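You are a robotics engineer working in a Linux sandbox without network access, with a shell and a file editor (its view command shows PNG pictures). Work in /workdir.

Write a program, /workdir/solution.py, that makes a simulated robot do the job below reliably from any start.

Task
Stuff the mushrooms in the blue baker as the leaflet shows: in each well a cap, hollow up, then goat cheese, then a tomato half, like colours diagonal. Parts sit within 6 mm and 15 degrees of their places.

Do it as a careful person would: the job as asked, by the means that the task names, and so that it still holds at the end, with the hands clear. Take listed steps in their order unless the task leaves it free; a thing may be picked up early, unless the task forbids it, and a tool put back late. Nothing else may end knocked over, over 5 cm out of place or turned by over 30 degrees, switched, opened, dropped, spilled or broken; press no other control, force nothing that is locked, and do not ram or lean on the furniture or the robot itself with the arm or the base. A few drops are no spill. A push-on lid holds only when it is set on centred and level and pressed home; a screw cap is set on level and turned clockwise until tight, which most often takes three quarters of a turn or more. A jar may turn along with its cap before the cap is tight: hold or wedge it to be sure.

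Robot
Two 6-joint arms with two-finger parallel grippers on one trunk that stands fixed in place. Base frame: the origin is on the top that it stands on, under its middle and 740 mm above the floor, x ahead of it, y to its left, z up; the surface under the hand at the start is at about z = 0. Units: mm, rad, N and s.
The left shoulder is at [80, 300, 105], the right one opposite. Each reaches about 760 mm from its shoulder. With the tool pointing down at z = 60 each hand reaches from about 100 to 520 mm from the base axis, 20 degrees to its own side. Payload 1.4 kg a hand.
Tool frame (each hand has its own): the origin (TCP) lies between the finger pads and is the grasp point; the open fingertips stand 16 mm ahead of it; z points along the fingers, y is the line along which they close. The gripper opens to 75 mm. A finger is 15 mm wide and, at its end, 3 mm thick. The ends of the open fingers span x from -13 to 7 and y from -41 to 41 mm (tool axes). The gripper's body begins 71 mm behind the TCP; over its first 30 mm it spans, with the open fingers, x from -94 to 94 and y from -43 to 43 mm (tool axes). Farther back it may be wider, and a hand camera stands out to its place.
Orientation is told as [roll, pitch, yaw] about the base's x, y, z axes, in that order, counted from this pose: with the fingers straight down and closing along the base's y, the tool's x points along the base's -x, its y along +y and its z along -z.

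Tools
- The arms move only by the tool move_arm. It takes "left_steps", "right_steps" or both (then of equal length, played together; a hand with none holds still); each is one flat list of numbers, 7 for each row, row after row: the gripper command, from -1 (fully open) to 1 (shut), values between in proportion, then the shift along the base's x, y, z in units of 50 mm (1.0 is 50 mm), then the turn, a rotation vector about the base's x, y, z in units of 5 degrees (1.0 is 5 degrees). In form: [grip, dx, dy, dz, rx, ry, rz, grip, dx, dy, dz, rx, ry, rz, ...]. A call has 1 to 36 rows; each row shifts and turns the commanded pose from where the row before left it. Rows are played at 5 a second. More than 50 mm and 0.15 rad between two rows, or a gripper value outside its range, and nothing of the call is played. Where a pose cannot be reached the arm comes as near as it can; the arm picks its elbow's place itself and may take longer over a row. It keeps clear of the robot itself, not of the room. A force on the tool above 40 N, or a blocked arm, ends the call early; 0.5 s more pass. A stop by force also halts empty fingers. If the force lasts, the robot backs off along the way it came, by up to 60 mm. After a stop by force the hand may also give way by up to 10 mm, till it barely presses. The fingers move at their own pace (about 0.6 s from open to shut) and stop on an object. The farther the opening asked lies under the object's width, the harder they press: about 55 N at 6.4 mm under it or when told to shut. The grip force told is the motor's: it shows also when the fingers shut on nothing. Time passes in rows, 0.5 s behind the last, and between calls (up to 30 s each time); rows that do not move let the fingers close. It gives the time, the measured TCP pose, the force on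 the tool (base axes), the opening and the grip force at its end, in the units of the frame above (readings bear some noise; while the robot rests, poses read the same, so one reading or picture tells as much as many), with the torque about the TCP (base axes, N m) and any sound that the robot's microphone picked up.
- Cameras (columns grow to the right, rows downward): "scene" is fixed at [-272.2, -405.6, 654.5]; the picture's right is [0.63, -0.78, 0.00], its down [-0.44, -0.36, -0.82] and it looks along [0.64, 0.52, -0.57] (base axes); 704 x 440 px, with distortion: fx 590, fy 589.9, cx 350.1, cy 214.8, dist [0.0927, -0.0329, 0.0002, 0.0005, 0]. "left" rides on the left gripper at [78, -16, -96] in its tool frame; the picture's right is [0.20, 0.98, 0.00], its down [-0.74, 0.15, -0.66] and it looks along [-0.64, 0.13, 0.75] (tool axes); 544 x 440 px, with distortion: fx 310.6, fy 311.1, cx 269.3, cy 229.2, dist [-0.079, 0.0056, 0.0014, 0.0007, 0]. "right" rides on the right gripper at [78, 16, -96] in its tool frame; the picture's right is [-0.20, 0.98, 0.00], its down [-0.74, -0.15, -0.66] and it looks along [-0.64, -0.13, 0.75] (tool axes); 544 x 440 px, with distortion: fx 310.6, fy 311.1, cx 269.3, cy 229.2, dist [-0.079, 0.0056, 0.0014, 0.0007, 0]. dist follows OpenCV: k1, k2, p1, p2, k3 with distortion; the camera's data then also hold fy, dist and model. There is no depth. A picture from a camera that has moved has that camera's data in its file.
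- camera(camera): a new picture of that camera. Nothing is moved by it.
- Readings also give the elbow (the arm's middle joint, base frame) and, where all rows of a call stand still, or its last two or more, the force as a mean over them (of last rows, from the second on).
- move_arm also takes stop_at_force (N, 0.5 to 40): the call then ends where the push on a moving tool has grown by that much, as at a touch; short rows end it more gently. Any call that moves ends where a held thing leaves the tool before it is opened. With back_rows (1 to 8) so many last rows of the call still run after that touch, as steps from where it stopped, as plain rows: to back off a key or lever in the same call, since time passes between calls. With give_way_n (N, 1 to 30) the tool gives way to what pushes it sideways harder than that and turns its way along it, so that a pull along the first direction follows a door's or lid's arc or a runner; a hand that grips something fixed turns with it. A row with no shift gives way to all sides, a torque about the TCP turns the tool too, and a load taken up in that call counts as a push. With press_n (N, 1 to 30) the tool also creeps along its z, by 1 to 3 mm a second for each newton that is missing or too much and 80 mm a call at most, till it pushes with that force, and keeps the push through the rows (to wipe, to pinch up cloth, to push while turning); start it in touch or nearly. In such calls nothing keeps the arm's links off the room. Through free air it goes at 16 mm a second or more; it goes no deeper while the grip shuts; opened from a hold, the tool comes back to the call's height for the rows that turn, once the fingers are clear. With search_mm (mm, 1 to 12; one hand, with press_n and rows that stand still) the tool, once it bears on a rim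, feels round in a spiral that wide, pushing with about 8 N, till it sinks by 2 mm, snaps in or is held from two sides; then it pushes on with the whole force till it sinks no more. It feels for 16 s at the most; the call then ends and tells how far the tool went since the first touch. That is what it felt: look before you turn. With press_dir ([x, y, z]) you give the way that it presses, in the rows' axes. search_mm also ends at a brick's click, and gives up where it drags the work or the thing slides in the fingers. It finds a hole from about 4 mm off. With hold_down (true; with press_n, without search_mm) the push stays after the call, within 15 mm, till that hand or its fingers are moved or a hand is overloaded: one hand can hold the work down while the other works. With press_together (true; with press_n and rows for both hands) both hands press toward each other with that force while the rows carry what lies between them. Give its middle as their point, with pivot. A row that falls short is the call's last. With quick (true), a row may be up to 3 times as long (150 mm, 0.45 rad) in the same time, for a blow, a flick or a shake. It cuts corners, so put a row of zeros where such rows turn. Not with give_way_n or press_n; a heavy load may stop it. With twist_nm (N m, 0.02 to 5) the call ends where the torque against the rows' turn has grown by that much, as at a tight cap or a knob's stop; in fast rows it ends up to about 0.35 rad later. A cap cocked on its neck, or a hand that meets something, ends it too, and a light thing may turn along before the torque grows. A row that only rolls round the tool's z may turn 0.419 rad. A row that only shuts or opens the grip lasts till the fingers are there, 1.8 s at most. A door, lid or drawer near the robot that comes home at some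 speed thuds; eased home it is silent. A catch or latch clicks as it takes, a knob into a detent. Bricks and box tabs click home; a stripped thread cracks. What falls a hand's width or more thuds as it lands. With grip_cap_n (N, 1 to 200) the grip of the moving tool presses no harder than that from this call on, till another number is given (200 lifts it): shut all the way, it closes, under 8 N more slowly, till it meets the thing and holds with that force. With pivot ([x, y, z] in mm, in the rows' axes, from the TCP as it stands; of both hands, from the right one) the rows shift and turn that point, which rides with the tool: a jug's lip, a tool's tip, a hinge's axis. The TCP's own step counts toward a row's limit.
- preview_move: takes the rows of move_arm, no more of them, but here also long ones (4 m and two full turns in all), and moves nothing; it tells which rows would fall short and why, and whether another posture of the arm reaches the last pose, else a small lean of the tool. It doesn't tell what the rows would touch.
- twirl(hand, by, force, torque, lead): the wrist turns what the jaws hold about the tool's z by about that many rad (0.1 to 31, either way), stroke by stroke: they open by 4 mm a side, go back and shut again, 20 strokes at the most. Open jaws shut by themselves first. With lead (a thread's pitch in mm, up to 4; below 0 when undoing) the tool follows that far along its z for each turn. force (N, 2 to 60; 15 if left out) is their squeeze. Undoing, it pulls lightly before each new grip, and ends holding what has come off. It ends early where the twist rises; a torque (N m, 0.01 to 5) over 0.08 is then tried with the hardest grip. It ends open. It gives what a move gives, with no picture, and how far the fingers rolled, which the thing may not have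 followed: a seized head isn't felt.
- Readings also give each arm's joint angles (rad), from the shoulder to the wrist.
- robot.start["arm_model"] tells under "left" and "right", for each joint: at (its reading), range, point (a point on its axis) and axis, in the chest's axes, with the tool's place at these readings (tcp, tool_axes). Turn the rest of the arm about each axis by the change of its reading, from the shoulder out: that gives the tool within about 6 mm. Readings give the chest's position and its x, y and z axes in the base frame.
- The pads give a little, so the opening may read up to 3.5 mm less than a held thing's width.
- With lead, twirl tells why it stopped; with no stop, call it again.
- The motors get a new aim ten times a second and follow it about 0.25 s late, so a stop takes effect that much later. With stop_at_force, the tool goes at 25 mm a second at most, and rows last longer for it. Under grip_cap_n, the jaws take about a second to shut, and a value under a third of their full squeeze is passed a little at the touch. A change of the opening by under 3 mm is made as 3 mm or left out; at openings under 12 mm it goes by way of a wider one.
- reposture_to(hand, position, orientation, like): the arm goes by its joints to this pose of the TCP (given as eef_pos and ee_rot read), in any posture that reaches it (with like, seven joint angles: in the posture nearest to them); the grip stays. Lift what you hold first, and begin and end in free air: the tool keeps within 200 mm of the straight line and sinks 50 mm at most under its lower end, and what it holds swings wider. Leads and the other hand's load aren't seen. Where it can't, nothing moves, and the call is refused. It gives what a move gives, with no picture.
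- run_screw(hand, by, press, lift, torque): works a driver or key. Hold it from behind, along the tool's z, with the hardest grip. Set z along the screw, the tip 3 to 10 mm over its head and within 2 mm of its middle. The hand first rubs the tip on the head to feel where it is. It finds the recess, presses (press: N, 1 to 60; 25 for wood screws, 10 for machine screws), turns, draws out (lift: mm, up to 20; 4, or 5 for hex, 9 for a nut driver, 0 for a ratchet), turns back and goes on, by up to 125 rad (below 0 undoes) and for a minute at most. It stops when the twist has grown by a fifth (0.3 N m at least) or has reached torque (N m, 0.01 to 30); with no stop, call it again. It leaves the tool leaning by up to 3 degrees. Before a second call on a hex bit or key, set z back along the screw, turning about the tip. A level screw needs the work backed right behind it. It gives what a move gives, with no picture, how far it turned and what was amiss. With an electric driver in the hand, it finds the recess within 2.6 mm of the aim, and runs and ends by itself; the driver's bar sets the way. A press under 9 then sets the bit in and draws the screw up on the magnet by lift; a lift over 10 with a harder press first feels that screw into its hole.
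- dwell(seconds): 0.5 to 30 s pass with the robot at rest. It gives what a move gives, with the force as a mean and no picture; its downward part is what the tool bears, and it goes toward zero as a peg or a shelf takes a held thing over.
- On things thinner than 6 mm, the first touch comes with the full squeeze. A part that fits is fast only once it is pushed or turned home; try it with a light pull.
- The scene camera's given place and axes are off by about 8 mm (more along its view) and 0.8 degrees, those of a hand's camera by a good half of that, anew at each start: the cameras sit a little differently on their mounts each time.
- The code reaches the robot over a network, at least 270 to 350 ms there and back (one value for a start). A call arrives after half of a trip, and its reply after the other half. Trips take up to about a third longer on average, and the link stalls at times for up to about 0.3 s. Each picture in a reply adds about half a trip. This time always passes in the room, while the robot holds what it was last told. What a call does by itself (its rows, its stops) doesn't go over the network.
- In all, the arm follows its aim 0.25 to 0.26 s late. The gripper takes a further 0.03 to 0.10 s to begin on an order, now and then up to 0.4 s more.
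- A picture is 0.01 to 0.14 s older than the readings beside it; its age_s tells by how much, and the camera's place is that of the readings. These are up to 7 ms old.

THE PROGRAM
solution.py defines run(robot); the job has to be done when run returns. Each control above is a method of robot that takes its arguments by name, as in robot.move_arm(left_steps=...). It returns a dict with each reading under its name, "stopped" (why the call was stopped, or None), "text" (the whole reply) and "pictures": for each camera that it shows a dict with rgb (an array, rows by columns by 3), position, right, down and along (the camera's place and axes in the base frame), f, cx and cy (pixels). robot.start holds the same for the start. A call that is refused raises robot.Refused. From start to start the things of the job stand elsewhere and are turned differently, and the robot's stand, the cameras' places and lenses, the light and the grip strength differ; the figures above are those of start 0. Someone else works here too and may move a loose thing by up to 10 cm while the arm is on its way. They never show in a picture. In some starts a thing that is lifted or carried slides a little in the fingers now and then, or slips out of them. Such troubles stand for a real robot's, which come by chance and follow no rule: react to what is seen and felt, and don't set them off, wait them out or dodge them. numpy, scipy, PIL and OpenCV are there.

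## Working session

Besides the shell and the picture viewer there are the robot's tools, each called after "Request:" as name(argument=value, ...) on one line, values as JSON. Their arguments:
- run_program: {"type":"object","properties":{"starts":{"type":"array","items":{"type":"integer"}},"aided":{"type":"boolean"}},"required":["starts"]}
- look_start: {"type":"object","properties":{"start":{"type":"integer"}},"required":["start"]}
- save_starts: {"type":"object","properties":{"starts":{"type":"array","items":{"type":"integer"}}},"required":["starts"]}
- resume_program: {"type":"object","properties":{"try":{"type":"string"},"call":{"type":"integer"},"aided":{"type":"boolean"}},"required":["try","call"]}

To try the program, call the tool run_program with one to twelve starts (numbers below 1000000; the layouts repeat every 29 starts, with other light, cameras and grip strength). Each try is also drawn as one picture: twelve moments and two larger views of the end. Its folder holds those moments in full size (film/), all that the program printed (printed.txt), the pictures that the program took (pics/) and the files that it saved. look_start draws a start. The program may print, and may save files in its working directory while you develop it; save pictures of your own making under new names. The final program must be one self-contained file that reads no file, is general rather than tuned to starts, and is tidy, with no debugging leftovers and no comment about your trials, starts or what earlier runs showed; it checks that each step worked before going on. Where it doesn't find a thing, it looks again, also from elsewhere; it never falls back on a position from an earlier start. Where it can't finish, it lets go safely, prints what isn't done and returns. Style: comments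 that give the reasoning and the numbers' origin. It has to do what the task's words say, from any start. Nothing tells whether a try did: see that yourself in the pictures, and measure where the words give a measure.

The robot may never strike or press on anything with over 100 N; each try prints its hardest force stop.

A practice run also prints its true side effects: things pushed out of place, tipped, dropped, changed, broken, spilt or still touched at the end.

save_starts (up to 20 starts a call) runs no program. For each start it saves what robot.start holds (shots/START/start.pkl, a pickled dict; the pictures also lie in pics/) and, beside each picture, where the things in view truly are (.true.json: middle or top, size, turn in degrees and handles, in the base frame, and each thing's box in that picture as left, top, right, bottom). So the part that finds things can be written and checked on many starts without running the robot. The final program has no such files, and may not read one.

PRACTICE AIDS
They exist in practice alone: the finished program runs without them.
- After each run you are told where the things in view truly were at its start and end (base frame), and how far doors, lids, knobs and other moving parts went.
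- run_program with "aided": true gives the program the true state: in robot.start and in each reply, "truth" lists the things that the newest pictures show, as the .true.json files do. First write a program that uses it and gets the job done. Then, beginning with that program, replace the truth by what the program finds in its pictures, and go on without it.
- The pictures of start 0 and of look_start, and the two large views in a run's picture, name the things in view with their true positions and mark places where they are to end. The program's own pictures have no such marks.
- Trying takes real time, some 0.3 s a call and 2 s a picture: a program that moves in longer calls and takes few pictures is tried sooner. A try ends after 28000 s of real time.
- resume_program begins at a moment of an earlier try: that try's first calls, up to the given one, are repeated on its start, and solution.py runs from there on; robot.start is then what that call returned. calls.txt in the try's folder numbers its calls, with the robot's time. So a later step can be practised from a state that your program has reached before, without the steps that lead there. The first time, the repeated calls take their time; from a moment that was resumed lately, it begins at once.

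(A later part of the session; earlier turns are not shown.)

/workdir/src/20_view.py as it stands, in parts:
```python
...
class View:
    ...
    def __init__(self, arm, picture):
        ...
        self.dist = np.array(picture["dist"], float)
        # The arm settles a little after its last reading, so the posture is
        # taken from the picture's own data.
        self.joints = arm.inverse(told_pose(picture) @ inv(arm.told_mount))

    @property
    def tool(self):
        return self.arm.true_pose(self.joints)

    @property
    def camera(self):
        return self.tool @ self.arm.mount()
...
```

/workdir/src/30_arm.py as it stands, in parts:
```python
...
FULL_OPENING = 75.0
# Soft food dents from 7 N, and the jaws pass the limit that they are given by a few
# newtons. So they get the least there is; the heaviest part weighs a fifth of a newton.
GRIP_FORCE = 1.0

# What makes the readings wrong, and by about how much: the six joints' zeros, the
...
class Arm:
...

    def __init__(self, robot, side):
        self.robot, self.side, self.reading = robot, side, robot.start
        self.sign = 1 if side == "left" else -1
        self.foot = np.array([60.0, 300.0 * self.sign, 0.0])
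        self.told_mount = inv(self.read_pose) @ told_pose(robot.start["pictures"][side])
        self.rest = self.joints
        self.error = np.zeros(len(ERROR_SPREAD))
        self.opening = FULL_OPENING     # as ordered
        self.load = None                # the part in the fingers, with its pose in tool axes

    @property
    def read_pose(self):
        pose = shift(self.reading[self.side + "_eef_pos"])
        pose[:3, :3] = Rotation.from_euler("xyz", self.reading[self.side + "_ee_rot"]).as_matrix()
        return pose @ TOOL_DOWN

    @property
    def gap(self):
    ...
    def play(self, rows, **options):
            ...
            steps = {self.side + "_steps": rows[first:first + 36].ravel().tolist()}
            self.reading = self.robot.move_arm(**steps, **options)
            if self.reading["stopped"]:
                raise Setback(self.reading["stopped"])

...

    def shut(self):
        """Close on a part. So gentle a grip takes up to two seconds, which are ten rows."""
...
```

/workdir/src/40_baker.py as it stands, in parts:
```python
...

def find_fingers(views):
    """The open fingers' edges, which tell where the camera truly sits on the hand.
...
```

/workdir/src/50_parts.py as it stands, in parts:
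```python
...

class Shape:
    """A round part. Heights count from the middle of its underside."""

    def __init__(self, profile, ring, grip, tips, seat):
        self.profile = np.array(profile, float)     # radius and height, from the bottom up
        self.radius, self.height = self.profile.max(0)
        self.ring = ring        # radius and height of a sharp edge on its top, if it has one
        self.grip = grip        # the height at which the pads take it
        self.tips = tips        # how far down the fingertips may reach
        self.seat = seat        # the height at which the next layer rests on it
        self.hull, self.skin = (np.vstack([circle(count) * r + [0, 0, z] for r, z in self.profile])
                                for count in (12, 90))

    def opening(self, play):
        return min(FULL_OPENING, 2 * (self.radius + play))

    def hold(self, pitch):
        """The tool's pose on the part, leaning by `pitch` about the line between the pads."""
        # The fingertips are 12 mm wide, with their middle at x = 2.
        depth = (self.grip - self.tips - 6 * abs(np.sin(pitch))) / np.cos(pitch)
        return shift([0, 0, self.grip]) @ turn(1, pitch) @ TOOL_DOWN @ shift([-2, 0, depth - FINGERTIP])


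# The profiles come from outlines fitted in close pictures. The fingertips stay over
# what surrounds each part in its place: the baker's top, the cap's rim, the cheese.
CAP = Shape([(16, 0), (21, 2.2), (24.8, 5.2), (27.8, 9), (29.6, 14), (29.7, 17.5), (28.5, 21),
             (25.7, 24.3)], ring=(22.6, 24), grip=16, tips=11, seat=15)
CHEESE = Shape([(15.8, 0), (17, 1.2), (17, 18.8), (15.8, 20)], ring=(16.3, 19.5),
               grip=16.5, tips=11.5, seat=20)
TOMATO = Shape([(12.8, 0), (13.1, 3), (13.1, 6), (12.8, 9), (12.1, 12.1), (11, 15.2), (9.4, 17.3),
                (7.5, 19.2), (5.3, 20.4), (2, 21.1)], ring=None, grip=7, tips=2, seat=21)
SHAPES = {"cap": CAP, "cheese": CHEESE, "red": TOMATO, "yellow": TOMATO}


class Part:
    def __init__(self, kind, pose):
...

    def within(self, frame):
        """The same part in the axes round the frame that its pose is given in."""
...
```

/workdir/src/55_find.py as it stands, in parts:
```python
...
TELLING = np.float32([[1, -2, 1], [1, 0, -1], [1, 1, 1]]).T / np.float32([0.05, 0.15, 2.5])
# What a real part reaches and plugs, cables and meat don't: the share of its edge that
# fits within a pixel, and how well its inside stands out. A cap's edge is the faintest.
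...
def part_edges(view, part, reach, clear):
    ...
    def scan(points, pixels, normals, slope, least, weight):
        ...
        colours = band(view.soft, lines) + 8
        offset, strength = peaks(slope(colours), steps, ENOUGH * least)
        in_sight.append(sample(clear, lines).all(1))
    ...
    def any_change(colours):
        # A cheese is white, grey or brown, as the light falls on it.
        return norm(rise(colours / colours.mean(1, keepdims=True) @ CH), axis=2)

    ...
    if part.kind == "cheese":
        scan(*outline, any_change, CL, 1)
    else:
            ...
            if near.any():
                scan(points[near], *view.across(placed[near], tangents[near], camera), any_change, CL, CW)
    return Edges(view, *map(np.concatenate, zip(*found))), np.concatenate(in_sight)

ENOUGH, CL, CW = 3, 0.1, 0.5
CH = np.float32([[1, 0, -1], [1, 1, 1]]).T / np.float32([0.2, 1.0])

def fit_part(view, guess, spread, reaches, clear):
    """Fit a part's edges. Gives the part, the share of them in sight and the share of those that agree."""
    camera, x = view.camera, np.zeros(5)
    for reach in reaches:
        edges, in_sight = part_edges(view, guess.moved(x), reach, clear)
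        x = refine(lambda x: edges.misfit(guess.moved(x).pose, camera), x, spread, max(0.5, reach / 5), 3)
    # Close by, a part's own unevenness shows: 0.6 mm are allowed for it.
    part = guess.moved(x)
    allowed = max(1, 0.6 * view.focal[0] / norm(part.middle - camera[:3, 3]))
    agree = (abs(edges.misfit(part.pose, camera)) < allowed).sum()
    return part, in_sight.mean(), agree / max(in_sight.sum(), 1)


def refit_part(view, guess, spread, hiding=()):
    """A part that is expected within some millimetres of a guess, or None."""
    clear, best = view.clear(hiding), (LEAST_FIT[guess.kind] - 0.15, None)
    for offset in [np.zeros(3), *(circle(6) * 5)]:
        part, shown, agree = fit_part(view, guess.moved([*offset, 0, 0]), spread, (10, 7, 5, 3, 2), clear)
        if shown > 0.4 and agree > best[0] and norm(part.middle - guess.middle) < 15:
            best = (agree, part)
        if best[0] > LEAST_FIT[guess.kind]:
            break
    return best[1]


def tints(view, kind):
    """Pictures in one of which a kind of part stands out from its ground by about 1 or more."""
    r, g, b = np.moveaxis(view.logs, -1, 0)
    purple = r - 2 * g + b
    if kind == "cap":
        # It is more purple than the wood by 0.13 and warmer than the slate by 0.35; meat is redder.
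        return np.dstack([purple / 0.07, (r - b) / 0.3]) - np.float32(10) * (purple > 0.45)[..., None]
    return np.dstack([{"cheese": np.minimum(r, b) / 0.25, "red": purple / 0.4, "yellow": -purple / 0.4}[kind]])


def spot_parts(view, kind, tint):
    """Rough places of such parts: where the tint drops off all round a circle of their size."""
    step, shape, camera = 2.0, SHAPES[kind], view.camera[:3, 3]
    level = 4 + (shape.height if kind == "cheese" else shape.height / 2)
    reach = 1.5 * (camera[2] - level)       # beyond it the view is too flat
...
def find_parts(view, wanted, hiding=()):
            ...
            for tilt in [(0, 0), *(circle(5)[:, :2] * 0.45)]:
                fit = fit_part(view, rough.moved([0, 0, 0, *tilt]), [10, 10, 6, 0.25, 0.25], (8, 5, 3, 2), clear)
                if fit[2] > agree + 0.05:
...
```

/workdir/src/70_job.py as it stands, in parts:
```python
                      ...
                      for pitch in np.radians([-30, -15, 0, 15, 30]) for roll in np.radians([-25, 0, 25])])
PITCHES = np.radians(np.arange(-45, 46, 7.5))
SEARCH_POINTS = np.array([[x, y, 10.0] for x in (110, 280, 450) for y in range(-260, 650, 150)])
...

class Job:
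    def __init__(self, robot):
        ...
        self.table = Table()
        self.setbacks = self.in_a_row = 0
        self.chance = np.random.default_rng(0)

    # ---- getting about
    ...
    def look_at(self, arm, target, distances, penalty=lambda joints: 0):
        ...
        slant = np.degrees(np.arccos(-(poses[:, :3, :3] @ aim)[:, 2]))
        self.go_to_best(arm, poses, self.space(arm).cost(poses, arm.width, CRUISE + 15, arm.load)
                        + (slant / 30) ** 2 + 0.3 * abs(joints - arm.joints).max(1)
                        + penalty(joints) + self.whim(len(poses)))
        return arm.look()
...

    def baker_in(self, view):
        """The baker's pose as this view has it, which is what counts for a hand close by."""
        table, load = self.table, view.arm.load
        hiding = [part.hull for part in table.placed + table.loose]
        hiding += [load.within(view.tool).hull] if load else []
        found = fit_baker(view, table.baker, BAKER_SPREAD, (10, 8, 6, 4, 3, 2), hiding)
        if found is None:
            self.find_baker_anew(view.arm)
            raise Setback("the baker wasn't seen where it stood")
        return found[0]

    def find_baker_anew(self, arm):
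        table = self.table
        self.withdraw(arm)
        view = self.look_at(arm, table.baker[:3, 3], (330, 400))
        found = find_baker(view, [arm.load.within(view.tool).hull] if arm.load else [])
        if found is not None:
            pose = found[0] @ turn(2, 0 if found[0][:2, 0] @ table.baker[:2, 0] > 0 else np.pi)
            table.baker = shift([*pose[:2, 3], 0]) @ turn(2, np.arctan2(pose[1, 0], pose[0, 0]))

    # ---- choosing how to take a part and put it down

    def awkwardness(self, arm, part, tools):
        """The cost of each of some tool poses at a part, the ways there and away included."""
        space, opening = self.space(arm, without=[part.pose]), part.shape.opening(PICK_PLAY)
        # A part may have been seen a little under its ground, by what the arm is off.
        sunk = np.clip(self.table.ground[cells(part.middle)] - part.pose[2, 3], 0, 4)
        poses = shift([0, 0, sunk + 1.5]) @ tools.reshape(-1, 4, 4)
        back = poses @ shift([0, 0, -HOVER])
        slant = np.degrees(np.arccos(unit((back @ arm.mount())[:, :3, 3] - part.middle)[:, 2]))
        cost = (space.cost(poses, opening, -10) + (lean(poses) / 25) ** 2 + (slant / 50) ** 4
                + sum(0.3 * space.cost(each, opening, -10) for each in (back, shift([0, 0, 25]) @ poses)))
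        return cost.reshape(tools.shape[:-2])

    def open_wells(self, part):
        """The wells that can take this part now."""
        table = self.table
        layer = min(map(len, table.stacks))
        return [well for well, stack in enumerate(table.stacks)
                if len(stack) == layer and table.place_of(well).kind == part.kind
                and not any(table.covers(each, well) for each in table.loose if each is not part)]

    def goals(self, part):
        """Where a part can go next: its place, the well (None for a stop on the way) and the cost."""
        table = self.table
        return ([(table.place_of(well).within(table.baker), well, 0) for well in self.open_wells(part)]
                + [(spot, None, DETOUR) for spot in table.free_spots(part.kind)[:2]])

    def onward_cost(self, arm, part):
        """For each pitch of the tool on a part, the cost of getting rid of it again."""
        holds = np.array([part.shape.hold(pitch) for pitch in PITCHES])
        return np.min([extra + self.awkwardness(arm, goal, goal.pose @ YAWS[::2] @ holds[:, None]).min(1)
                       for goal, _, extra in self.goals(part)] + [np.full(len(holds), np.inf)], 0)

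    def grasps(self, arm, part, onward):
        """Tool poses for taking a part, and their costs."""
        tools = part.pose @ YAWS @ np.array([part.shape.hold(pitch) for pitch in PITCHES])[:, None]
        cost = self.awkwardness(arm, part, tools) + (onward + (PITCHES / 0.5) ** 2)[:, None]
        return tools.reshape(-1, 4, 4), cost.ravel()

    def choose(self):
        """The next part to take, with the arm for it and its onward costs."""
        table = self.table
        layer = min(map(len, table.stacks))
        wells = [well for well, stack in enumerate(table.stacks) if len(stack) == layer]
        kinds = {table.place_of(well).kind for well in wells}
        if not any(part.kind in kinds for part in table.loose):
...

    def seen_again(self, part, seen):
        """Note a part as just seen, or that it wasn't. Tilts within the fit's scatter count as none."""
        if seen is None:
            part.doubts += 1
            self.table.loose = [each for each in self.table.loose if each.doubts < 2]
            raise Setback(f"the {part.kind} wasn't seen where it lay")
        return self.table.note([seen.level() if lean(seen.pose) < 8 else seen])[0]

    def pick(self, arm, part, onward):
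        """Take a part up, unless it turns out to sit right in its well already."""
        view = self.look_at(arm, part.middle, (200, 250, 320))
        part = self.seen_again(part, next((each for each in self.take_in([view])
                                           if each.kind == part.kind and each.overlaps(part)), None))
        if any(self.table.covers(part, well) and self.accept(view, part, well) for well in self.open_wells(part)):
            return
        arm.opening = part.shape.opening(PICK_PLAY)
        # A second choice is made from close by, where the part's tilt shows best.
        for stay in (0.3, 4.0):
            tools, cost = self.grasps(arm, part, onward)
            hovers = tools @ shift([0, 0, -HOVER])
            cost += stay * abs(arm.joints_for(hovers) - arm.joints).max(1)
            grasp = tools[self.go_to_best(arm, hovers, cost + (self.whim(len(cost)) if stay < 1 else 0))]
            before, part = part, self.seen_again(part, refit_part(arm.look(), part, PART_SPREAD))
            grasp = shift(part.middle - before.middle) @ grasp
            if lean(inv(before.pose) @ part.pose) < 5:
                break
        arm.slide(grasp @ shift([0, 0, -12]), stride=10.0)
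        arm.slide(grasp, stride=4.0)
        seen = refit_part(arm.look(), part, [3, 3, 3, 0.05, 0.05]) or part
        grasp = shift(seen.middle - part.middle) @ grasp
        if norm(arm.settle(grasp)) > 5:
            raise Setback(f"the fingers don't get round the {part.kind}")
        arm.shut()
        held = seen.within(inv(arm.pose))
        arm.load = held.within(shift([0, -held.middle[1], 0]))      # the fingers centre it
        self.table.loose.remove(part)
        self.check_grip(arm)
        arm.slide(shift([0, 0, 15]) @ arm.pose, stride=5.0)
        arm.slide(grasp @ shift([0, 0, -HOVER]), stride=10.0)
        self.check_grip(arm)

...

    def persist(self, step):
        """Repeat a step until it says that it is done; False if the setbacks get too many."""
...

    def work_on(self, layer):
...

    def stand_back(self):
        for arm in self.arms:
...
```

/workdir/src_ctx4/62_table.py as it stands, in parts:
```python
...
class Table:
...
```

```bash
cd /workdir && cp src_ctx4/20_view.py src/20_view.py && python3 - <<'EOF'
def sub(f,a,b,n=1):
    s=open(f).read(); assert a in s,(f,a); open(f,'w').write(s.replace(a,b,n))
def between(f,a,b,new):
    s=open(f).read(); i=s.index(a); j=s.index(b,i) if b else len(s); open(f,'w').write(s[:i]+new+s[j:])
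A='src/30_arm.py'
sub(A,'''# Soft food dents from 7 N, and the jaws pass the limit that they are given by a few
# newtons. So they get the least there is; the heaviest part weighs a fifth of a newton.
GRIP_FORCE = 1.0
''','')
between(A,'    def __init__(self, robot, side):','    @property\n    def width','''    def __init__(self, robot, side):
        self.robot, self.side = robot, side
        self.sign = 1 if side == "left" else -1
        self.foot = np.array([60.0, 300.0 * self.sign, 0.0])
        self.read(robot.start)
        self.told_mount = inv(self.read_pose) @ told_pose(robot.start["pictures"][side])
        self.rest = self.joints
        self.error = np.zeros(len(ERROR_SPREAD))
        self.opening = FULL_OPENING     # as ordered
        self.load = None                # the part in the fingers, with its pose in tool axes

    def read(self, reply):
        pose = shift(reply[self.side + "_eef_pos"])
        pose[:3, :3] = Rotation.from_euler("xyz", reply[self.side + "_ee_rot"]).as_matrix()
        self.read_pose, self.gap = pose @ TOOL_DOWN, reply[self.side + "_finger_gap"]

''')
sub(A,'''            self.reading = self.robot.move_arm(**steps, **options)
            if self.reading["stopped"]:
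                raise Setback(self.reading["stopped"])''','''            reply = self.robot.move_arm(**steps, **options)
            self.read(reply)
            if reply["stopped"]:
                raise Setback(reply["stopped"])''')
between(A,'    def shut(self):',None,'''    def shut(self, force):
        """Close on a part. A gentle grip takes up to two seconds, which are ten rows."""
        self.opening = 0
        self.play(np.tile([1.0, 0, 0, 0, 0, 0, 0], (10, 1)), grip_cap_n=force)

    def look(self):
        picture = self.robot.camera(camera=self.side)["pictures"][self.side]
        # The arm settles by up to 1 mm after a move's reading; the picture tells where to.
        self.read_pose = told_pose(picture) @ inv(self.told_mount)
        return View(self, picture)

''')
sub('src/20_view.py','''        # The arm settles a little after its last reading, so the posture is
        # taken from the picture's own data.
        self.joints = arm.inverse(told_pose(picture) @ inv(arm.told_mount))
''','''        self.joints = arm.joints
''')
P='src/50_parts.py'
between(P,'class Shape:','SHAPES = ','''class Shape:
    """A round part. Heights count from the middle of its underside."""

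    def __init__(self, profile, ring, grip, tips, force, surround, seat):
        self.profile = np.array(profile, float)     # radius and height, from the bottom up
        self.radius, self.height = self.profile.max(0)
        self.ring = ring            # radius and height of a sharp edge on its top, if it has one
        self.grip = grip            # the height at which the pads take it
        self.tips = tips            # how far down the fingertips reach
        self.force = force          # the limit for the grip
        self.surround = surround    # the height of what is under the fingertips in its place
        self.seat = seat            # the height at which the next layer rests on it
        self.hull, self.skin = (np.vstack([circle(count) * r + [0, 0, z] for r, z in self.profile])
                                for count in (12, 90))

    def opening(self, play):
        return min(FULL_OPENING, 2 * (self.radius + play))

    def hold(self, pitch):
        """The tool's pose on the part, leaning by `pitch` about the line between the pads."""
        # The fingertips are 12 mm wide, with their middle at x = 2, and pass the grip by 3 mm or more.
        depth = max((self.grip - self.tips - 6 * abs(np.sin(pitch))) / np.cos(pitch), 3)
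        return shift([0, 0, self.grip]) @ turn(1, pitch) @ TOOL_DOWN @ shift([-2, 0, depth - FINGERTIP])


# The profiles come from outlines fitted in close pictures. Soft food dents from 7 N and the
# jaws pass their limit by up to 4 N, so only the springy, heavier cap gets more than the least.
CAP = Shape([(16, 0), (21, 2.2), (24.8, 5.2), (27.8, 9), (29.6, 14), (29.7, 17.5), (28.5, 21),
             (25.7, 24.3)], ring=(22.6, 24), grip=16, tips=9.5, force=3, surround=9, seat=15)
CHEESE = Shape([(15.8, 0), (16.6, 0.8), (16.6, 19.2), (15.8, 20)],
               ring=(16, 19.8), grip=15.5, tips=10.5, force=1, surround=9.3, seat=20)
TOMATO = Shape([(12.8, 0), (13.1, 3), (13.1, 6), (12.8, 9), (12.1, 12.1), (11, 15.2), (9.4, 17.3),
                (7.5, 19.2), (5.3, 20.4), (2, 21.1)],
               ring=None, grip=7, tips=2, force=1, surround=0, seat=21)
''')
sub(P,'''    def within(self, frame):''','''    @property
    def foot(self):
        """The point under its middle that is as low as its lowest point."""
        return np.r_[self.middle[:2], self.hull[:, 2].min()]

    def within(self, frame):''')
F='src/55_find.py'
sub(F,"peaks(slope(colours), steps, ENOUGH * least)","peaks(slope(colours), steps)")
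sub(F,"keepdims=True) @ CH), axis=2)","keepdims=True) @ PALE), axis=2)")
sub(F,"any_change, CL, 1)","any_change, 0.1, 1)")
sub(F,"any_change, CL, CW)","any_change, 0.1, 0.5)")
sub(F,"# What a real part","PALE = np.float32([[1, 0, -1], [1, 1, 1]]).T / np.float32([0.2, 1])      # for the cheese\n# What a real part")
between(F,"ENOUGH, CL, CW","def tints",'''def fit_part(view, guess, spread, reaches, clear):
    """Fit a part's edges. Gives the part, the share of them in sight and the share of those that agree.

    `spread` is how far the guess may be off: mm sideways and in height, rad of tilt, and
    the share by which the fingers may have squashed the part.
    """
    sideways, height, tilt, squash = spread
    # Light and blur make a part look larger or smaller by about 0.2 mm all round.
    spread = [sideways, sideways, height, tilt, tilt, 0.2 / guess.shape.radius, squash + 1e-4]
    camera, axes, x = view.camera, view.tool[:3, :3], np.zeros(7)

    def as_seen(x):
        part, stretch = guess.moved(x[:5]), np.eye(4)
        stretch[:3, :3] = axes * (1 + x[5] - np.array([0, x[6], 0])) @ axes.T
        return part.within(shift(part.middle) @ stretch @ shift(-part.middle))

    for reach in reaches:
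        edges, in_sight = part_edges(view, as_seen(x), reach, clear)
        x = refine(lambda x: edges.misfit(as_seen(x).pose, camera), x, spread, max(0.5, reach / 5), 3)
    # Close by, a part's own unevenness shows: 0.6 mm are allowed for it.
    part = guess.moved(x[:5])
    allowed = max(1, 0.6 * view.focal[0] / norm(part.middle - camera[:3, 3]))
    agree = (abs(edges.misfit(as_seen(x).pose, camera)) < allowed).sum()
    return part, in_sight.mean(), agree / max(in_sight.sum(), 1)


def refit_part(view, guess, spread, hiding=()):
    """A part that is expected within some millimetres of a guess, or None."""
    clear, best = view.clear(hiding), (LEAST_FIT[guess.kind] - 0.15, None)
    for offset in [np.zeros(3), *(circle(6) * 5)]:
        part, shown, agree = fit_part(view, guess.moved([*offset, 0, 0]), spread, (10, 7, 5, 3, 2), clear)
        if shown > 0.4 and agree > best[0] and norm(part.middle - guess.middle) < 15:
            best = (agree, part)
        if best[0] > LEAST_FIT[guess.kind]:
            break
    return best[1]


''')
sub(F,"[10, 10, 6, 0.25, 0.25]","(12, 12, 0.25, 0)")
EOF
python3 work/build.py; cd work; python3 - <<'EOF'
s=open('data.py').read()
s=s.replace("a.reading={a.side+'_finger_gap':e['gap']};v=LV(a,e['pic'])","a.gap=e['gap'];a.read_pose=told_pose(e['pic'])@inv(a.told_mount);v=LV(a,e['pic'])").replace("a.reading=r.start;","a.read(r.start);").replace("a.robot=r;a.reading=last","a.robot=r;a.read(last)")
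open('data.py','w').write(s)
s=open('c1.py').read().replace("a.reading=o","a.read(o)");open('c1.py','w').write(s)
s=open('devlog.py').read().replace("p = r['pictures'][self.side]; v =","p = r['pictures'][self.side]; self.read_pose = told_pose(p) @ inv(self.told_mount); v =");open('devlog.py','w').write(s)
s=open('e1.py').read()
s=s.replace("[4,4,4,.15,.15] if held else lib.PART_SPREAD,**({'held':True} if held and 'held' in lib.refit_part.__code__.co_varnames else {}))","getattr(lib,'HS',(2,2,.1,.05)) if held else getattr(lib,'PS',(3,3,.15,0)))")
open('e1.py','w').write(s)
EOF
export OMP_NUM_THREADS=1 OPENBLAS_NUM_THREADS=1; timeout 500 python3 e2.py cap,cheese,red,yellow "PS=(3,3,.15,0)" "PS=(6,6,.2,0);HS=(2,2,.1,0)"
```

```text
## PS=(3,3,.15,0)
cap 0-150 n 22 fail 0 sight [-1.6 -0.8  0.8  2.1  3. ] across [1.9 4. ] lean [1.3 2.3 4.2 4.4]
cap 150-200 n 106 fail 3 sight [-2.5 -1.4 -0.1  1.5  3.3] across [1.4 3.9] lean [1.5 3.8 6.  9.5]
cap 200-300 n 80 fail 1 sight [-1.4 -0.6  0.6  1.7  4.1] across [1.5 3.4] lean [2.  3.8 5.3 7. ]
cap held n 90 fail 0 sight [-2.1 -1.4 -0.3  0.9  1.7] across [1.6 3.4] lean [1.8 3.7 4.6 5.5]
cheese 0-150 n 16 fail 0 sight [-3.3 -0.3  0.7  3.5  4.7] across [2.  6.5] lean [2.3 5.6 5.8 5.9]
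cheese 150-200 n 138 fail 4 sight [-3.4 -1.5  0.   2.4  4. ] across [1.5 5.6] lean [ 1.8  5.6  8.7 12.2]
cheese 200-300 n 74 fail 3 sight [-4.  -1.3  0.6  2.6  3.9] across [1.5 6.8] lean [ 3.1  9.1 19.6 20. ]
cheese held n 38 fail 0 sight [-1.7 -0.5  1.4  2.5  2.9] across [1.9 3.2] lean [2.9 6.3 6.7 6.8]
red 0-150 n 14 fail 0 sight [-3.9 -1.4  0.3  1.2  3.1] across [1.1 2.2] lean [2.8 6.8 8.2 8.5]
red 150-200 n 158 fail 0 sight [-3.4 -1.7 -0.2  1.1  3.4] across [1.9 6.6] lean [ 2.6  4.8  7.9 12.5]
red 200-300 n 106 fail 2 sight [-3.  -1.3  0.5  2.1  5.1] across [1.2 4.1] lean [3.2 6.4 8.  9.4]
red 200-300 n 106 fail 2 sight [-3.  -1.3  0.5  2.1  5.1] across [1.2 4.1] lean [3.2 6.4 8.  9.4]
red held n 56 fail 0 sight [-1.5 -0.7 -0.2  0.8  1.6] across [1.3 3.2] lean [1.8 4.3 6.  6.3]
## PS=(6,6,.2,0);HS=(2,2,.1,0)
cap 0-150 n 22 fail 0 sight [-1.8 -0.8  0.8  2.2  3.5] across [2. 4.] lean [1.1 2.1 3.4 4.3]
cap 150-200 n 106 fail 2 sight [-3.  -1.7  0.1  2.1  4.4] across [1.5 4.8] lean [ 1.4  4.4  6.5 18.3]
cap 200-300 n 80 fail 0 sight [-4.7 -0.7  0.6  2.1  4.8] across [1.5 4.2] lean [ 1.9  4.2  8.3 13.1]
cap held n 90 fail 0 sight [-1.4  0.2  1.   1.9  2.8] across [1.6 3.5] lean [2.3 3.8 6.  6.6]
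cheese 0-150 n 16 fail 0 sight [-3.9 -2.2  1.2  4.6  5.5] across [2.  6.5] lean [ 2.5  5.9 17.8 22.9]
cheese 150-200 n 138 fail 2 sight [-3.5 -1.8  0.4  2.8  4.8] across [1.5 5.7] lean [ 1.9  5.8  8.8 17. ]
cheese 200-300 n 74 fail 2 sight [-5.  -1.7  1.8  3.8  7. ] across [1.6 6.8] lean [ 3.3  9.  20.8 31.2]
cheese held n 38 fail 0 sight [-1.8 -0.5  1.   1.8  2.7] across [1.9 3.3] lean [2.8 6.  6.4 6.4]
red 0-150 n 14 fail 0 sight [-5.6 -1.   0.3  1.5  2.9] across [1.2 2.2] lean [3.5 5.7 8.6 9.4]
red 150-200 n 158 fail 0 sight [-3.9 -2.  -0.3  1.6  3.9] across [1.9 6.6] lean [ 2.4  5.2  7.8 11.2]
red 200-300 n 106 fail 2 sight [-3.1 -1.1  1.4  3.8  5.9] across [1.3 4.3] lean [2.9 6.1 7.4 9.1]
red held n 56 fail 0 sight [-1.3 -0.6 -0.1  0.9  1.6] across [1.2 3.2] lean [1.9 4.5 7.5 8.1]
```

```bash
cd /workdir && cat > work/ed.py <<'EOF'
def sub(f,a,b,n=1):
    f='/workdir/src/'+f;s=open(f).read(); assert a in s,(f,a); open(f,'w').write(s.replace(a,b,n))
def between(f,a,b,new):
    f='/workdir/src/'+f;s=open(f).read(); i=s.index(a); j=s.index(b,i) if b else len(s); open(f,'w').write(s[:i]+new+s[j:])
EOF
cd work && python3 - <<'EOF'
from ed import *
between('55_find.py','def refit_part','def tints','''def refit_part(view, guess, spread, hiding=()):
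    """A part that is expected within some millimetres of a guess, or None."""
    clear, best = view.clear(hiding), (LEAST_FIT[guess.kind] - 0.15, None)
    # From straight above, a tilt is hard to tell, so a level part is tried as well.
    rounds = [[guess.level(), guess] if lean(guess.pose) > 10 else [guess]]
    rounds += [[guess.moved([*offset, 0, 0])] for offset in circle(6) * 5]
    for starts in rounds:
        for start in starts:
            part, shown, agree = fit_part(view, start, spread, (10, 7, 5, 3, 2), clear)
            if shown > 0.4 and agree > best[0] + 0.03 and norm(part.middle - guess.middle) < 15:
                best = (agree, part)
        if best[0] > LEAST_FIT[guess.kind]:
            break
    return best[1]


''')
T='62_table.py'
between(T,'    def could_be_loose','    def note','''    @property
    def filling(self):
        return [part.hull for stack in self.stacks for part in stack]

    def move_baker(self, pose):
        """Note the baker as standing level at this pose; half a turn doesn't show on it."""
        along = pose[:2, 0] * np.sign(pose[:2, 0] @ self.baker[:2, 0])
        self.baker = shift([*pose[:2, 3], 0]) @ turn(2, np.arctan2(along[1], along[0]))

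    def could_be_loose(self, part):
        """Whether something seen lies where a loose part can; the leaflet's pictures don't."""
        highest = 55 if apart(part.pose, self.baker) < 130 else 35      # on a stack, or on a part
        return (self.furniture[cells(part.middle)] == 0 and lean(part.pose) < 50
                and -12 < part.foot[2] < highest
                and not any(each.kind == part.kind and each.overlaps(part) for each in self.placed))

''')
J='70_job.py'
between(J,'PITCHES = ','class Job','''PITCHES = np.radians(np.arange(-60, 61, 7.5))
# A part that is let go leaning by up to 26 degrees drops level; it would tip over at about 55.
TIPPINGS = np.radians([0, -13, 13, -26, 26])
SEARCH_POINTS = np.array([[x, y, 10.0] for x in (110, 280, 450) for y in range(-260, 650, 150)])

HOVER = 50.0            # the hand looks at a part from this far back along its fingers
PICK_PLAY, RELEASE_PLAY = 7.0, 4.0      # mm between each pad and the part
DETOUR = 8.0            # the cost of putting a part down on the way and taking it anew
# The task allows 6 mm and 15 degrees; the rest is left for what the pictures are off.
ALLOWED_MISS, ALLOWED_LEAN = 4.2, 13.0
# How far a part may be from where it is expected (see fit_part), and the baker (mm and rad).
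FROM_AFAR, CLOSE_BY, AT_HAND = (5, 3, 0.2, 0), (2.5, 2.5, 0.15, 0), (2, 2, 0.05, 0)
HELD, SEATED = (2, 2, 0.1, 0.05), (4, 0.7, 0.1, 0)
BAKER_SPREAD = [4, 4, 3, 0.02, 0.02, 0.02]
MOST_SETBACKS, MOST_IN_A_ROW = 60, 14


''')
sub(J,'''        self.setbacks = self.in_a_row = 0
        self.chance''','''        self.setbacks = self.in_a_row = 0
        self.unchecked = False      # whether the baker is due to be looked over
        self.chance''')
sub(J,'''        self.go_to_best(arm, poses, self.space(arm).cost(poses, arm.width, CRUISE + 15, arm.load)
                        + (slant / 30) ** 2 + 0.3 * abs(joints - arm.joints).max(1)
                        + penalty(joints) + self.whim(len(poses)))''','''        cost = (self.space(arm).cost(poses, arm.width, CRUISE + 15, arm.load) + (slant / 25) ** 2
                + 0.3 * abs(joints - arm.joints).max(1) + penalty(joints) + self.whim(len(poses)))
        if arm.load is not None:
            cost += (lean(poses @ arm.load.pose) / 12) ** 2
        self.go_to_best(arm, poses, cost)''')
between(J,'    def baker_in','    def open_wells','''    def baker_in(self, view):
        """The baker's pose as this view has it, which is what counts for a hand close by."""
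        table, load = self.table, view.arm.load
        hiding = [part.hull for part in table.loose] + ([load.within(view.tool).hull] if load else [])
        found = fit_baker(view, table.baker, BAKER_SPREAD, hiding, table.filling)
        if found is None:
            self.find_baker_anew(view.arm)
            raise Setback("the baker wasn't seen where it stood")
        if apart(found[0], table.baker) > 7:        # more than the arms are ever off
            table.move_baker(found[0])
        return found[0]

    def find_baker_anew(self, arm):
        table = self.table
        self.withdraw(arm)
        view = self.look_at(arm, table.baker[:3, 3], (330, 400))
        hiding = [arm.load.within(view.tool).hull] if arm.load else []
        found = find_baker(view, hiding, table.filling, table.baker)
        if found is not None:
            table.move_baker(found[0])
        self.take_in([view])

    # ---- choosing how to take a part and put it down

    def awkwardness(self, arm, part, tools):
        """The cost of each of some tool poses at a part, the ways there and away included."""
        space, opening = self.space(arm, without=[part.pose]), part.shape.opening(PICK_PLAY)
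        # A part that seems a little under or over its ground shows what the arm is off there.
        lowest = part.hull[part.hull[:, 2].argmin()]
        sunk = self.table.ground[cells(lowest)] - lowest[2]
        poses = shift([0, 0, 1.5 + (min(sunk, 5) if sunk > -5.5 else 0)]) @ tools.reshape(-1, 4, 4)
        # What the camera is off in depth matters the less, the more steeply it looks.
        slant = np.degrees(np.arccos(unit((poses @ arm.mount())[:, :3, 3] - part.middle)[:, 2]))
        cost = space.cost(poses, opening, -10) + (lean(poses) / 25) ** 2 + (slant / 30) ** 2
        for away in (poses @ shift([0, 0, -HOVER]), shift([0, 0, 25]) @ poses):
            cost += 0.3 * space.cost(away, opening, -10)
        return cost.reshape(tools.shape[:-2])

''')
between(J,'    def goals','    def grasps','''    def goals(self, part):
        """Where a part can go next, each with its well (None for a stop on the way)."""
        table = self.table
        return ([(table.place_of(well).within(table.baker), well) for well in self.open_wells(part)]
                + [(spot, None) for spot in table.free_spots(part.kind)[:2]])

    def put_downs(self, arm, holds, goal, well, yaws):
        """For each tool pose on a part, the tool poses that put it on a goal, and their costs."""
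        tilts = TIPPINGS if well is None else np.zeros(1)
        tipped = turn(1, tilts)
        tipped[:, 2, 3] = -carry(tipped, goal.shape.hull)[..., 2].min(1)
        # The part is round, so the pads may be taken to close along its y.
        holds = turn(2, np.arctan2(holds[:, 0, 1], holds[:, 1, 1])) @ holds
        tools = goal.pose @ yaws @ (tipped @ holds[:, None])[:, :, None]
        cost = self.awkwardness(arm, goal, tools) + (tilts[:, None] / 0.2) ** 2 + DETOUR * (well is None)
        return tools.reshape(len(holds), -1, 4, 4), cost.reshape(len(holds), -1)

    def onward_cost(self, arm, part):
        """For each pitch of the tool on a part, the cost of getting rid of it again."""
        holds = np.array([part.shape.hold(pitch) for pitch in PITCHES])
        costs = [self.put_downs(arm, holds, *goal, YAWS[::2])[1].min(1) for goal in self.goals(part)]
        return np.min(costs + [np.full(len(holds), np.inf)], 0)

''')
between(J,'    def seen_again','    def persist','''    def seen_again(self, part, seen):
        """Note a part as just seen, or that it wasn't. Tilts within the fit's scatter count as none."""
        table = self.table
        if seen is None:
            part.doubts += 1
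            table.loose = [each for each in table.loose if each.doubts < 2]
            raise Setback(f"the {part.kind} wasn't seen where it lay")
        table.loose = [each for each in table.loose if each is not part]
        return table.note([seen.level() if lean(seen.pose) < 10 else seen])[0]

    def examine(self, arm, part):
        """Look at a part from above. Gives it as seen, or None if it sits right in a well."""
        table = self.table
        view = self.look_at(arm, part.middle, (200, 250, 320))
        found = [each for each in self.take_in([view]) if each.kind == part.kind and each.overlaps(part)]
        part = found[0] if found else part
        # One picture tells a height to some 4 mm, the arm to 2 mm.
        sunk = table.ground[cells(part.middle)] - part.foot[2]
        guess = part.within(shift([0, 0, sunk])) if abs(sunk) < 9 and lean(part.pose) < 10 else part
        part = self.seen_again(part, refit_part(view, guess, FROM_AFAR))
        for well in self.open_wells(part):
            if table.covers(part, well) and self.accept(view, self.baker_in(view), part, well):
                return None
        return part

    def accept(self, view, baker, part, well, allowed=ALLOWED_MISS):
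        """Count a loose part as placed if it sits right in its well."""
        table = self.table
        place, stack = table.place_of(well), table.stacks[well]
        # If it does, its height is known far better than a picture tells it.
        too_high = part.middle[2] - place.within(baker).middle[2]
        hiding = [each.hull for each in table.loose if each.foot[2] > part.middle[2]]
        seen = refit_part(view, part.level().within(shift([0, 0, -too_high])), SEATED, hiding)
        if seen is None or abs(too_high) > 10:
            return False
        sitting = seen.within(inv(baker))
        miss = max(apart(sitting.level().pose, each.pose) for each in [place] + stack[-1:])
        if miss > allowed or lean(sitting.pose) > ALLOWED_LEAN:
            return False
        table.loose.remove(part)
        stack.append(sitting.level())
        return True

    def pick(self, arm, part, onward):
        """Take a part up, unless it turns out to sit right in its well already."""
        part = self.examine(arm, part)
        if part is None:
            return
        arm.opening = part.shape.opening(PICK_PLAY)
        # A second choice is made from close by, where the part's tilt shows best.
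        for stay in (0.3, 4.0):
            tools, cost = self.grasps(arm, part, onward)
            hovers = tools @ shift([0, 0, -HOVER])
            cost += stay * abs(arm.joints_for(hovers) - arm.joints).max(1)
            grasp = tools[self.go_to_best(arm, hovers, cost + (self.whim(len(cost)) if stay < 1 else 0))]
            before, part = part, self.seen_again(part, refit_part(arm.look(), part, CLOSE_BY))
            grasp = shift(part.middle - before.middle) @ grasp
            if lean(inv(before.pose) @ part.pose) < 5:
                break
        arm.slide(grasp @ shift([0, 0, -12]), stride=10.0)
        arm.slide(grasp, stride=4.0)
        seen = refit_part(arm.look(), part, AT_HAND) or part
        grasp = shift(seen.middle - part.middle) @ grasp
        if norm(arm.settle(grasp)) > 5:
            raise Setback(f"the fingers don't get round the {part.kind}")
        arm.shut(part.shape.force)
        held = seen.within(inv(arm.pose))
        arm.load = held.within(shift([0, -held.middle[1], 0]))      # the fingers centre it
        self.table.loose.remove(part)
        self.check_grip(arm)
        arm.slide(shift([0, 0, 15]) @ arm.pose, stride=5.0)
        arm.slide(grasp @ shift([0, 0, -HOVER]), stride=10.0)
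        self.check_grip(arm)

    def check_grip(self, arm):
        # Pads and part both give, by up to 7 mm together; empty fingers shut all the way.
        if not -10 < arm.gap - 2 * arm.load.shape.radius < 3:
            raise Setback(f"the {arm.load.kind} isn't in the fingers")

    def look_at_load(self, arm):
        """A view from the carrying hand, which also tells how the part sits in the fingers by now."""
        self.check_grip(arm)
        view = arm.look()
        seen = refit_part(view, arm.load.within(view.tool), HELD)
        if seen is not None:
            arm.load = seen.within(inv(view.tool))
        return view

    def aim(self, view, goal, well):
        """Where the carried part's foot is to go, as this view has it."""
        if well is None:
            return goal.foot
        place, stack = self.table.place_of(well).foot, self.table.stacks[well]
        # A third of the way from its proper place to the middle of what it is to sit on.
        place[:2] = (2 * place[:2] + stack[-1].foot[:2]) / 3 if stack else place[:2]
        return carry(self.baker_in(view), place[None])[0]

    def carry_over(self, arm):
        """Take the load over a well or, if this hand can't as it holds it, over a free spot."""
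        self.park(self.other(arm))
        for stay in (0.3, 4.0, 4.0):
            goals, hovers, costs = [], [], []
            for goal, well in self.goals(arm.load):
                tools, cost = self.put_downs(arm, inv(arm.load.pose)[None], goal, well, YAWS)
                goals += [(goal, well)] * cost.size
                hovers += list(shift([0, 0, max(25, CRUISE - goal.foot[2])]) @ tools[0])
                costs += list(cost[0])
            if not goals:
                raise Setback(f"there is no room for the {arm.load.kind}")
            change = abs(arm.joints_for(np.array(hovers)) - arm.joints).max(1)
            best = self.go_to_best(arm, hovers, costs + stay * change + self.whim(len(costs)))
            before, view = arm.load, self.look_at_load(arm)
            if lean(inv(before.pose) @ arm.load.pose) < 6:      # else it has turned in the fingers
                break
        return view, *goals[best]

    def deliver(self, arm):
        """Put the carried part down and, if that is in a well, check how it sits."""
        view, goal, well = self.carry_over(arm)
        place = self.aim(view, goal, well)

        def over(height):
            """The tool's pose with the part this far over its place; the fingertips stay clear."""
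            foot = arm.load.within(arm.pose).foot
            tips = carry(arm.pose, FINGERTIPS + [0, arm.gap / 2, 0] * np.sign(FINGERTIPS))[:, 2].min()
            needed = (0 if well is None else goal.shape.surround) + 1 - (tips - foot[2])
            return shift(place + [0, 0, height + max(needed, 0)] - foot) @ arm.pose

        # It is centred first above the rim that it sinks into, then just over its seat. The
        # joints' play swallows a part of each small step, so each is checked in a picture.
        for step, height in enumerate([goal.shape.surround + 4] + [2.5] * 3):
            arm.slide(over(height + 3), stride=8.0) if step < 2 else None
            arm.settle(over(height))
            place = self.aim(self.look_at_load(arm), goal, well)
            if step > 0 and (well is None or apart(over(0), arm.pose) < 1.2):
                break
            if step == 0:
                arm.settle(over(height))
        arm.slide(over(0), stride=2.0)
        self.release(arm)
        part = self.table.note([Part(goal.kind, shift(place))])[0]
        self.in_a_row += 1
        if well is not None:
            if self.examine(arm, part) is not None:
                raise Setback(f"the {part.kind} sits askew")
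            self.in_a_row = 0

    def release(self, arm):
        part, arm.load = arm.load.within(arm.pose), None
        self.table.note([part])
        arm.set_opening(part.shape.opening(RELEASE_PLAY))
        arm.slide(shift([0, 0, 15]) @ arm.pose, stride=5.0)
        arm.slide(arm.pose @ shift([0, 0, 15 - HOVER]), stride=10.0)

    # ---- the whole job

    def inspect(self):
        """Look over the top of each stack; what is amiss counts as loose again."""
        table, arm = self.table, self.arms[0]
        view = self.look_at(arm, table.baker[:3, 3], (260, 320))
        baker = self.baker_in(view)
        self.take_in([view])
        for well, stack in enumerate(table.stacks):
            if stack:
                part = stack.pop().within(baker)
                table.loose.append(part)
                # It has passed once, from closer by, so only a clear change counts.
                self.accept(view, baker, part, well, ALLOWED_MISS + 1)
        self.unchecked = False

    def recover(self, setback):
        print("Setback:", setback)
        self.setbacks, self.in_a_row, self.unchecked = self.setbacks + 1, self.in_a_row + 1, True
        for arm in self.arms:
            if arm.load is not None:
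                arm.read(self.robot.dwell(seconds=1))       # for fingers that lost it to close
                try:
                    self.check_grip(arm)
                except Setback:
                    # It lies somewhere below, and is looked for there.
                    below = arm.load.within(arm.pose).foot
                    below[2] = self.table.heights()[cells(below)]
                    self.table.loose.append(Part(arm.load.kind, shift(below)))
                    arm.set_opening(arm.load.shape.opening(PICK_PLAY))
                    arm.load = None
            self.withdraw(arm)

''')
between(J,'    def work_on','    def stand_back','''    def work(self):
        """One step of the job. True once all wells are full and have been checked."""
        carrying = [arm for arm in self.arms if arm.load]
        if carrying:
            layer = self.table.layer
            self.deliver(carrying[0])
            self.unchecked |= self.table.layer > layer
        elif self.unchecked:
            self.inspect()
        elif self.table.layer < LAYERS:
            layer = self.table.layer
            self.pick(*self.choose())
            self.unchecked |= self.table.layer > layer
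        else:
            return True
        return False

''')
sub(J,'''    done = job.persist(job.get_bearings) and all(
        job.persist(lambda: job.work_on(layer)) for layer in range(LAYERS))''','''    done = job.persist(job.get_bearings) and job.persist(job.work)''')
sub(J,'''        layer = min(map(len, table.stacks))
        return [well for well, stack in enumerate(table.stacks)
                if len(stack) == layer and table.place_of(well).kind == part.kind
''','''        return [well for well in table.next_wells
                if table.place_of(well).kind == part.kind
''')
sub(J,'''        table = self.table
        layer = min(map(len, table.stacks))
        wells = [well for well, stack in enumerate(table.stacks) if len(stack) == layer]
''','''        table, wells = self.table, self.table.next_wells
''')
sub(T,'''    @property
    def placed(self):''','''    @property
    def layer(self):
        """How many layers are complete. The leaflet has each done in all wells before the next."""
        return min(map(len, self.stacks))

    @property
    def next_wells(self):
        return [well for well, stack in enumerate(self.stacks) if len(stack) == self.layer < LAYERS]

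    @property
    def placed(self):''')
sub('50_parts.py','\n\nclass Shape','''
FINGERTIPS = np.array([[x, y, FINGERTIP - 1] for x in (-4, 8) for y in (-1.0, 1.0)])

class Shape'''.replace('\n\nclass','\n\n\nclass'))
sub(J,"FINGERTIPS + [0, arm.gap / 2, 0] * np.sign(FINGERTIPS)","FINGERTIPS * [1, arm.gap / 2, 1]")
sub('50_parts.py','FINGERTIP - 1]','FINGERTIP]')
between('40_baker.py','def find_baker','def find_fingers','''def find_baker(view, hiding=(), filling=(), before=np.eye(4)):
    """Find and fit the baker in a view whose camera may be off by some degrees.

    It looks the same turned by half a turn; the pose nearer to the one `before` is given.
    """
    guess = spot_baker(view)
    if guess is None:
        return None
    guess = guess @ turn(2, 0 if guess[:2, 0] @ before[:2, 0] >= 0 else np.pi)
    return fit_baker(view, guess, [15, 15, 15, 0.06, 0.06, 0.06], hiding, filling)


''')
between(T,'    def move_baker','    def could_be','''    def move_baker(self, pose):
        self.baker = shift([*pose[:2, 3], 0]) @ turn(2, np.arctan2(pose[1, 0], pose[0, 0]))

''')
s=open('g2.py').read()
s=s.replace("note('ACCEPT', self.robot.n, out, a[2], (self.table.stacks[a[2]][-1].pose[:3, 3] - WELLS[a[2]], round(float(lean(self.table.stacks[a[2]][-1].pose)))) if out else '')","note('ACCEPT', self.robot.n, out, 'well', a[3], self.table.stacks[a[3]][-1].pose[:3, 3] - WELLS[a[3]] if out else '')")
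s=s.replace("'accept', 'inspect'","'accept', 'examine', 'inspect'").replace("(p.middle - guess.middle, 'lean', round(float(lean(p.pose))), 'z', round(float(p.pose[2, 3]), 1)), 'gap', view.gap)","'%s lean %.0f z %.1f' % (p.middle - guess.middle, lean(p.pose), p.foot[2]), 'gap', view.gap)")
s+='''
_print = print
def print(*a):
    if a[0] != 'Setback:': _print(*a)
    else: _print('SB', str(a[1])[:44], end='; ')
'''
open('g2.py','w').write(s)
EOF
python3 build.py devlog g2; python3 -m pyflakes lib.py 2>/dev/null; python3 -c "import lib"
```

```text
(no output)
```

Request:
run_program(starts=[26,25], aided=true)

```text
start 26: the program ran to its end; ended at 941 s after 623 calls; force stops 0; side effects: none; picture: runs/019_start26/film.png
truly, at the start (base frame, mm): blue mushroom baker middle [361.0, 80.0, 8.0], turned -87.0 degrees; mushroom cap middle [458.0, 353.0, 12.0], turned 57.0 degrees; goat cheese round middle [299.0, -140.0, 17.0], turned -27.0 degrees; red tomato half middle [319.0, -206.0, 11.0], turned 152.0 degrees; mushroom cap middle [173.0, 331.0, 12.0], turned 133.0 degrees; goat cheese round middle [229.0, -120.0, 17.0], turned 87.0 degrees; yellow tomato half middle [57.0, -97.0, 11.0], turned -91.0 degrees; mushroom cap middle [283.0, 373.0, 24.0], turned 76.0 degrees; goat cheese round middle [248.0, -228.0, 10.0], turned 8.0 degrees; yellow tomato half middle [168.0, 103.0, 11.0], turned 173.0 degrees; mushroom cap middle [159.0, 201.0, 12.0], turned -86.0 degrees; goat cheese round middle [473.0, -181.0, 17.0], turned -160.0 degrees; red tomato half middle [379.0, -114.0, 18.0], turned 128.0 degrees; red probe lead middle [377.0, -309.0, 2.0]; small maple board middle [318.0, 295.0, 6.0], turned -91.0 degrees; yellow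 probe lead middle [377.0, -389.0, 2.0]
truly, at the end (base frame, mm): blue mushroom baker middle [361.0, 80.0, 8.0], turned -87.0 degrees; mushroom cap middle [405.0, 40.0, 18.0], turned 13.0 degrees; goat cheese round middle [407.0, 38.0, 31.0], turned -14.0 degrees; red tomato half middle [321.0, 36.0, 52.0], turned 170.0 degrees; mushroom cap middle [401.0, 123.0, 18.0], turned -119.0 degrees; goat cheese round middle [321.0, 36.0, 31.0], turned 92.0 degrees; yellow tomato half middle [405.0, 40.0, 52.0], turned -164.0 degrees; mushroom cap middle [321.0, 38.0, 18.0], turned 34.0 degrees; goat cheese round middle [401.0, 124.0, 31.0], turned -3.0 degrees; yellow tomato half middle [317.0, 119.0, 52.0], turned 120.0 degrees; mushroom cap middle [317.0, 118.0, 18.0], turned -53.0 degrees; goat cheese round middle [319.0, 118.0, 31.0], turned -110.0 degrees; red tomato half middle [401.0, 123.0, 52.0], turned 161.0 degrees; red probe middle [247.0, -330.0, 6.0], turned 90.0 degrees; yellow plug middle [231.0, -370.0, 6.0], turned 90.0 degrees; yellow probe middle [247.0, -410.0, 6.0], turned 90.0 degrees
SB the cheese isn't in the fingers; SB the cheese wasn't seen where it lay; SB the cheese sits askew; SB the yellow isn't in the fingers; SB the yellow sits askew; SB the yellow isn't in the fingers; SB the yellow isn't in the fingers; SB no free way; SB the cheese wasn't seen where it lay; SB the yellow sits askew; SB the yellow isn't in the fingers; All four mushrooms are stuffed.
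cpu 59 views 172

start 25: the program ran to its end; ended at 1254 s after 814 calls; force stops 0; side effects: none; picture: runs/019_start25/film.png
truly, at the start (base frame, mm): blue mushroom baker middle [330.0, 180.0, 8.0], turned -90.0 degrees; mushroom cap middle [309.0, 530.0, 12.0], turned 69.0 degrees; goat cheese round middle [282.0, -103.0, 10.0], turned -140.0 degrees; red tomato half middle [457.0, 35.0, 18.0], turned 8.0 degrees; mushroom cap middle [410.0, 284.0, 22.0], turned 135.0 degrees; goat cheese round middle [80.0, 47.0, 10.0], turned -90.0 degrees; yellow tomato half middle [350.0, -113.0, 11.0], turned -103.0 degrees; mushroom cap middle [299.0, 303.0, 24.0], turned 6.0 degrees; goat cheese round middle [372.0, 13.0, 17.0], turned 48.0 degrees; yellow tomato half middle [457.0, -148.0, 11.0], turned 70.0 degrees; mushroom cap middle [165.0, 167.0, 12.0], turned -156.0 degrees; goat cheese round middle [161.0, 306.0, 10.0], turned -124.0 degrees; red tomato half middle [153.0, -65.0, 11.0], turned -109.0 degrees; yellow probe lead middle [377.0, -289.0, 2.0]; red-tied lamb shank middle [393.0, -387.0, 32.0], turned 0.0 degrees; small maple board middle [344.0, 386.0, 6.0], turned -90.0 degrees
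truly, at the end (base frame, mm): blue mushroom baker middle [330.0, 180.0, 8.0], turned -90.0 degrees; mushroom cap middle [289.0, 138.0, 18.0], turned -35.0 degrees; goat cheese round middle [371.0, 220.0, 31.0], turned -111.0 degrees; red tomato half middle [372.0, 221.0, 52.0], turned 23.0 degrees; mushroom cap middle [372.0, 137.0, 18.0], turned 103.0 degrees; goat cheese round middle [287.0, 137.0, 31.0], turned -46.0 degrees; yellow tomato half middle [371.0, 139.0, 52.0], turned -75.0 degrees; mushroom cap middle [288.0, 222.0, 18.0], turned -9.0 degrees; goat cheese round middle [371.0, 137.0, 31.0], turned 78.0 degrees; yellow tomato half middle [332.0, 20.0, 18.0], turned -96.0 degrees; mushroom cap middle [371.0, 221.0, 18.0], turned -111.0 degrees; goat cheese round middle [288.0, 223.0, 31.0], turned -110.0 degrees; red tomato half middle [288.0, 137.0, 52.0], turned -93.0 degrees; yellow probe middle [247.0, -310.0, 6.0], turned 90.0 degrees; small maple board middle [344.0, 386.0, 6.0], turned -90.0 degrees; red-tied lamb shank middle [393.0, -387.0, 32.0], turned 0.0 degrees
SB the cheese wasn't seen where it lay; SB the cheese wasn't seen where it lay; SB no free way; SB no hand can get at the parts; SB no hand can get at the parts; SB the yellow wasn't seen where it lay; SB the cheese wasn't seen where it lay; SB no more of cheese is to be seen; SB no more of cheese is to be seen; SB no more of cheese is to be seen; SB no more of cheese is to be seen; SB no more of cheese is to be seen; Not done. Layers in the four wells: [3, 3, 1, 2]
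cpu 84 views 260
```

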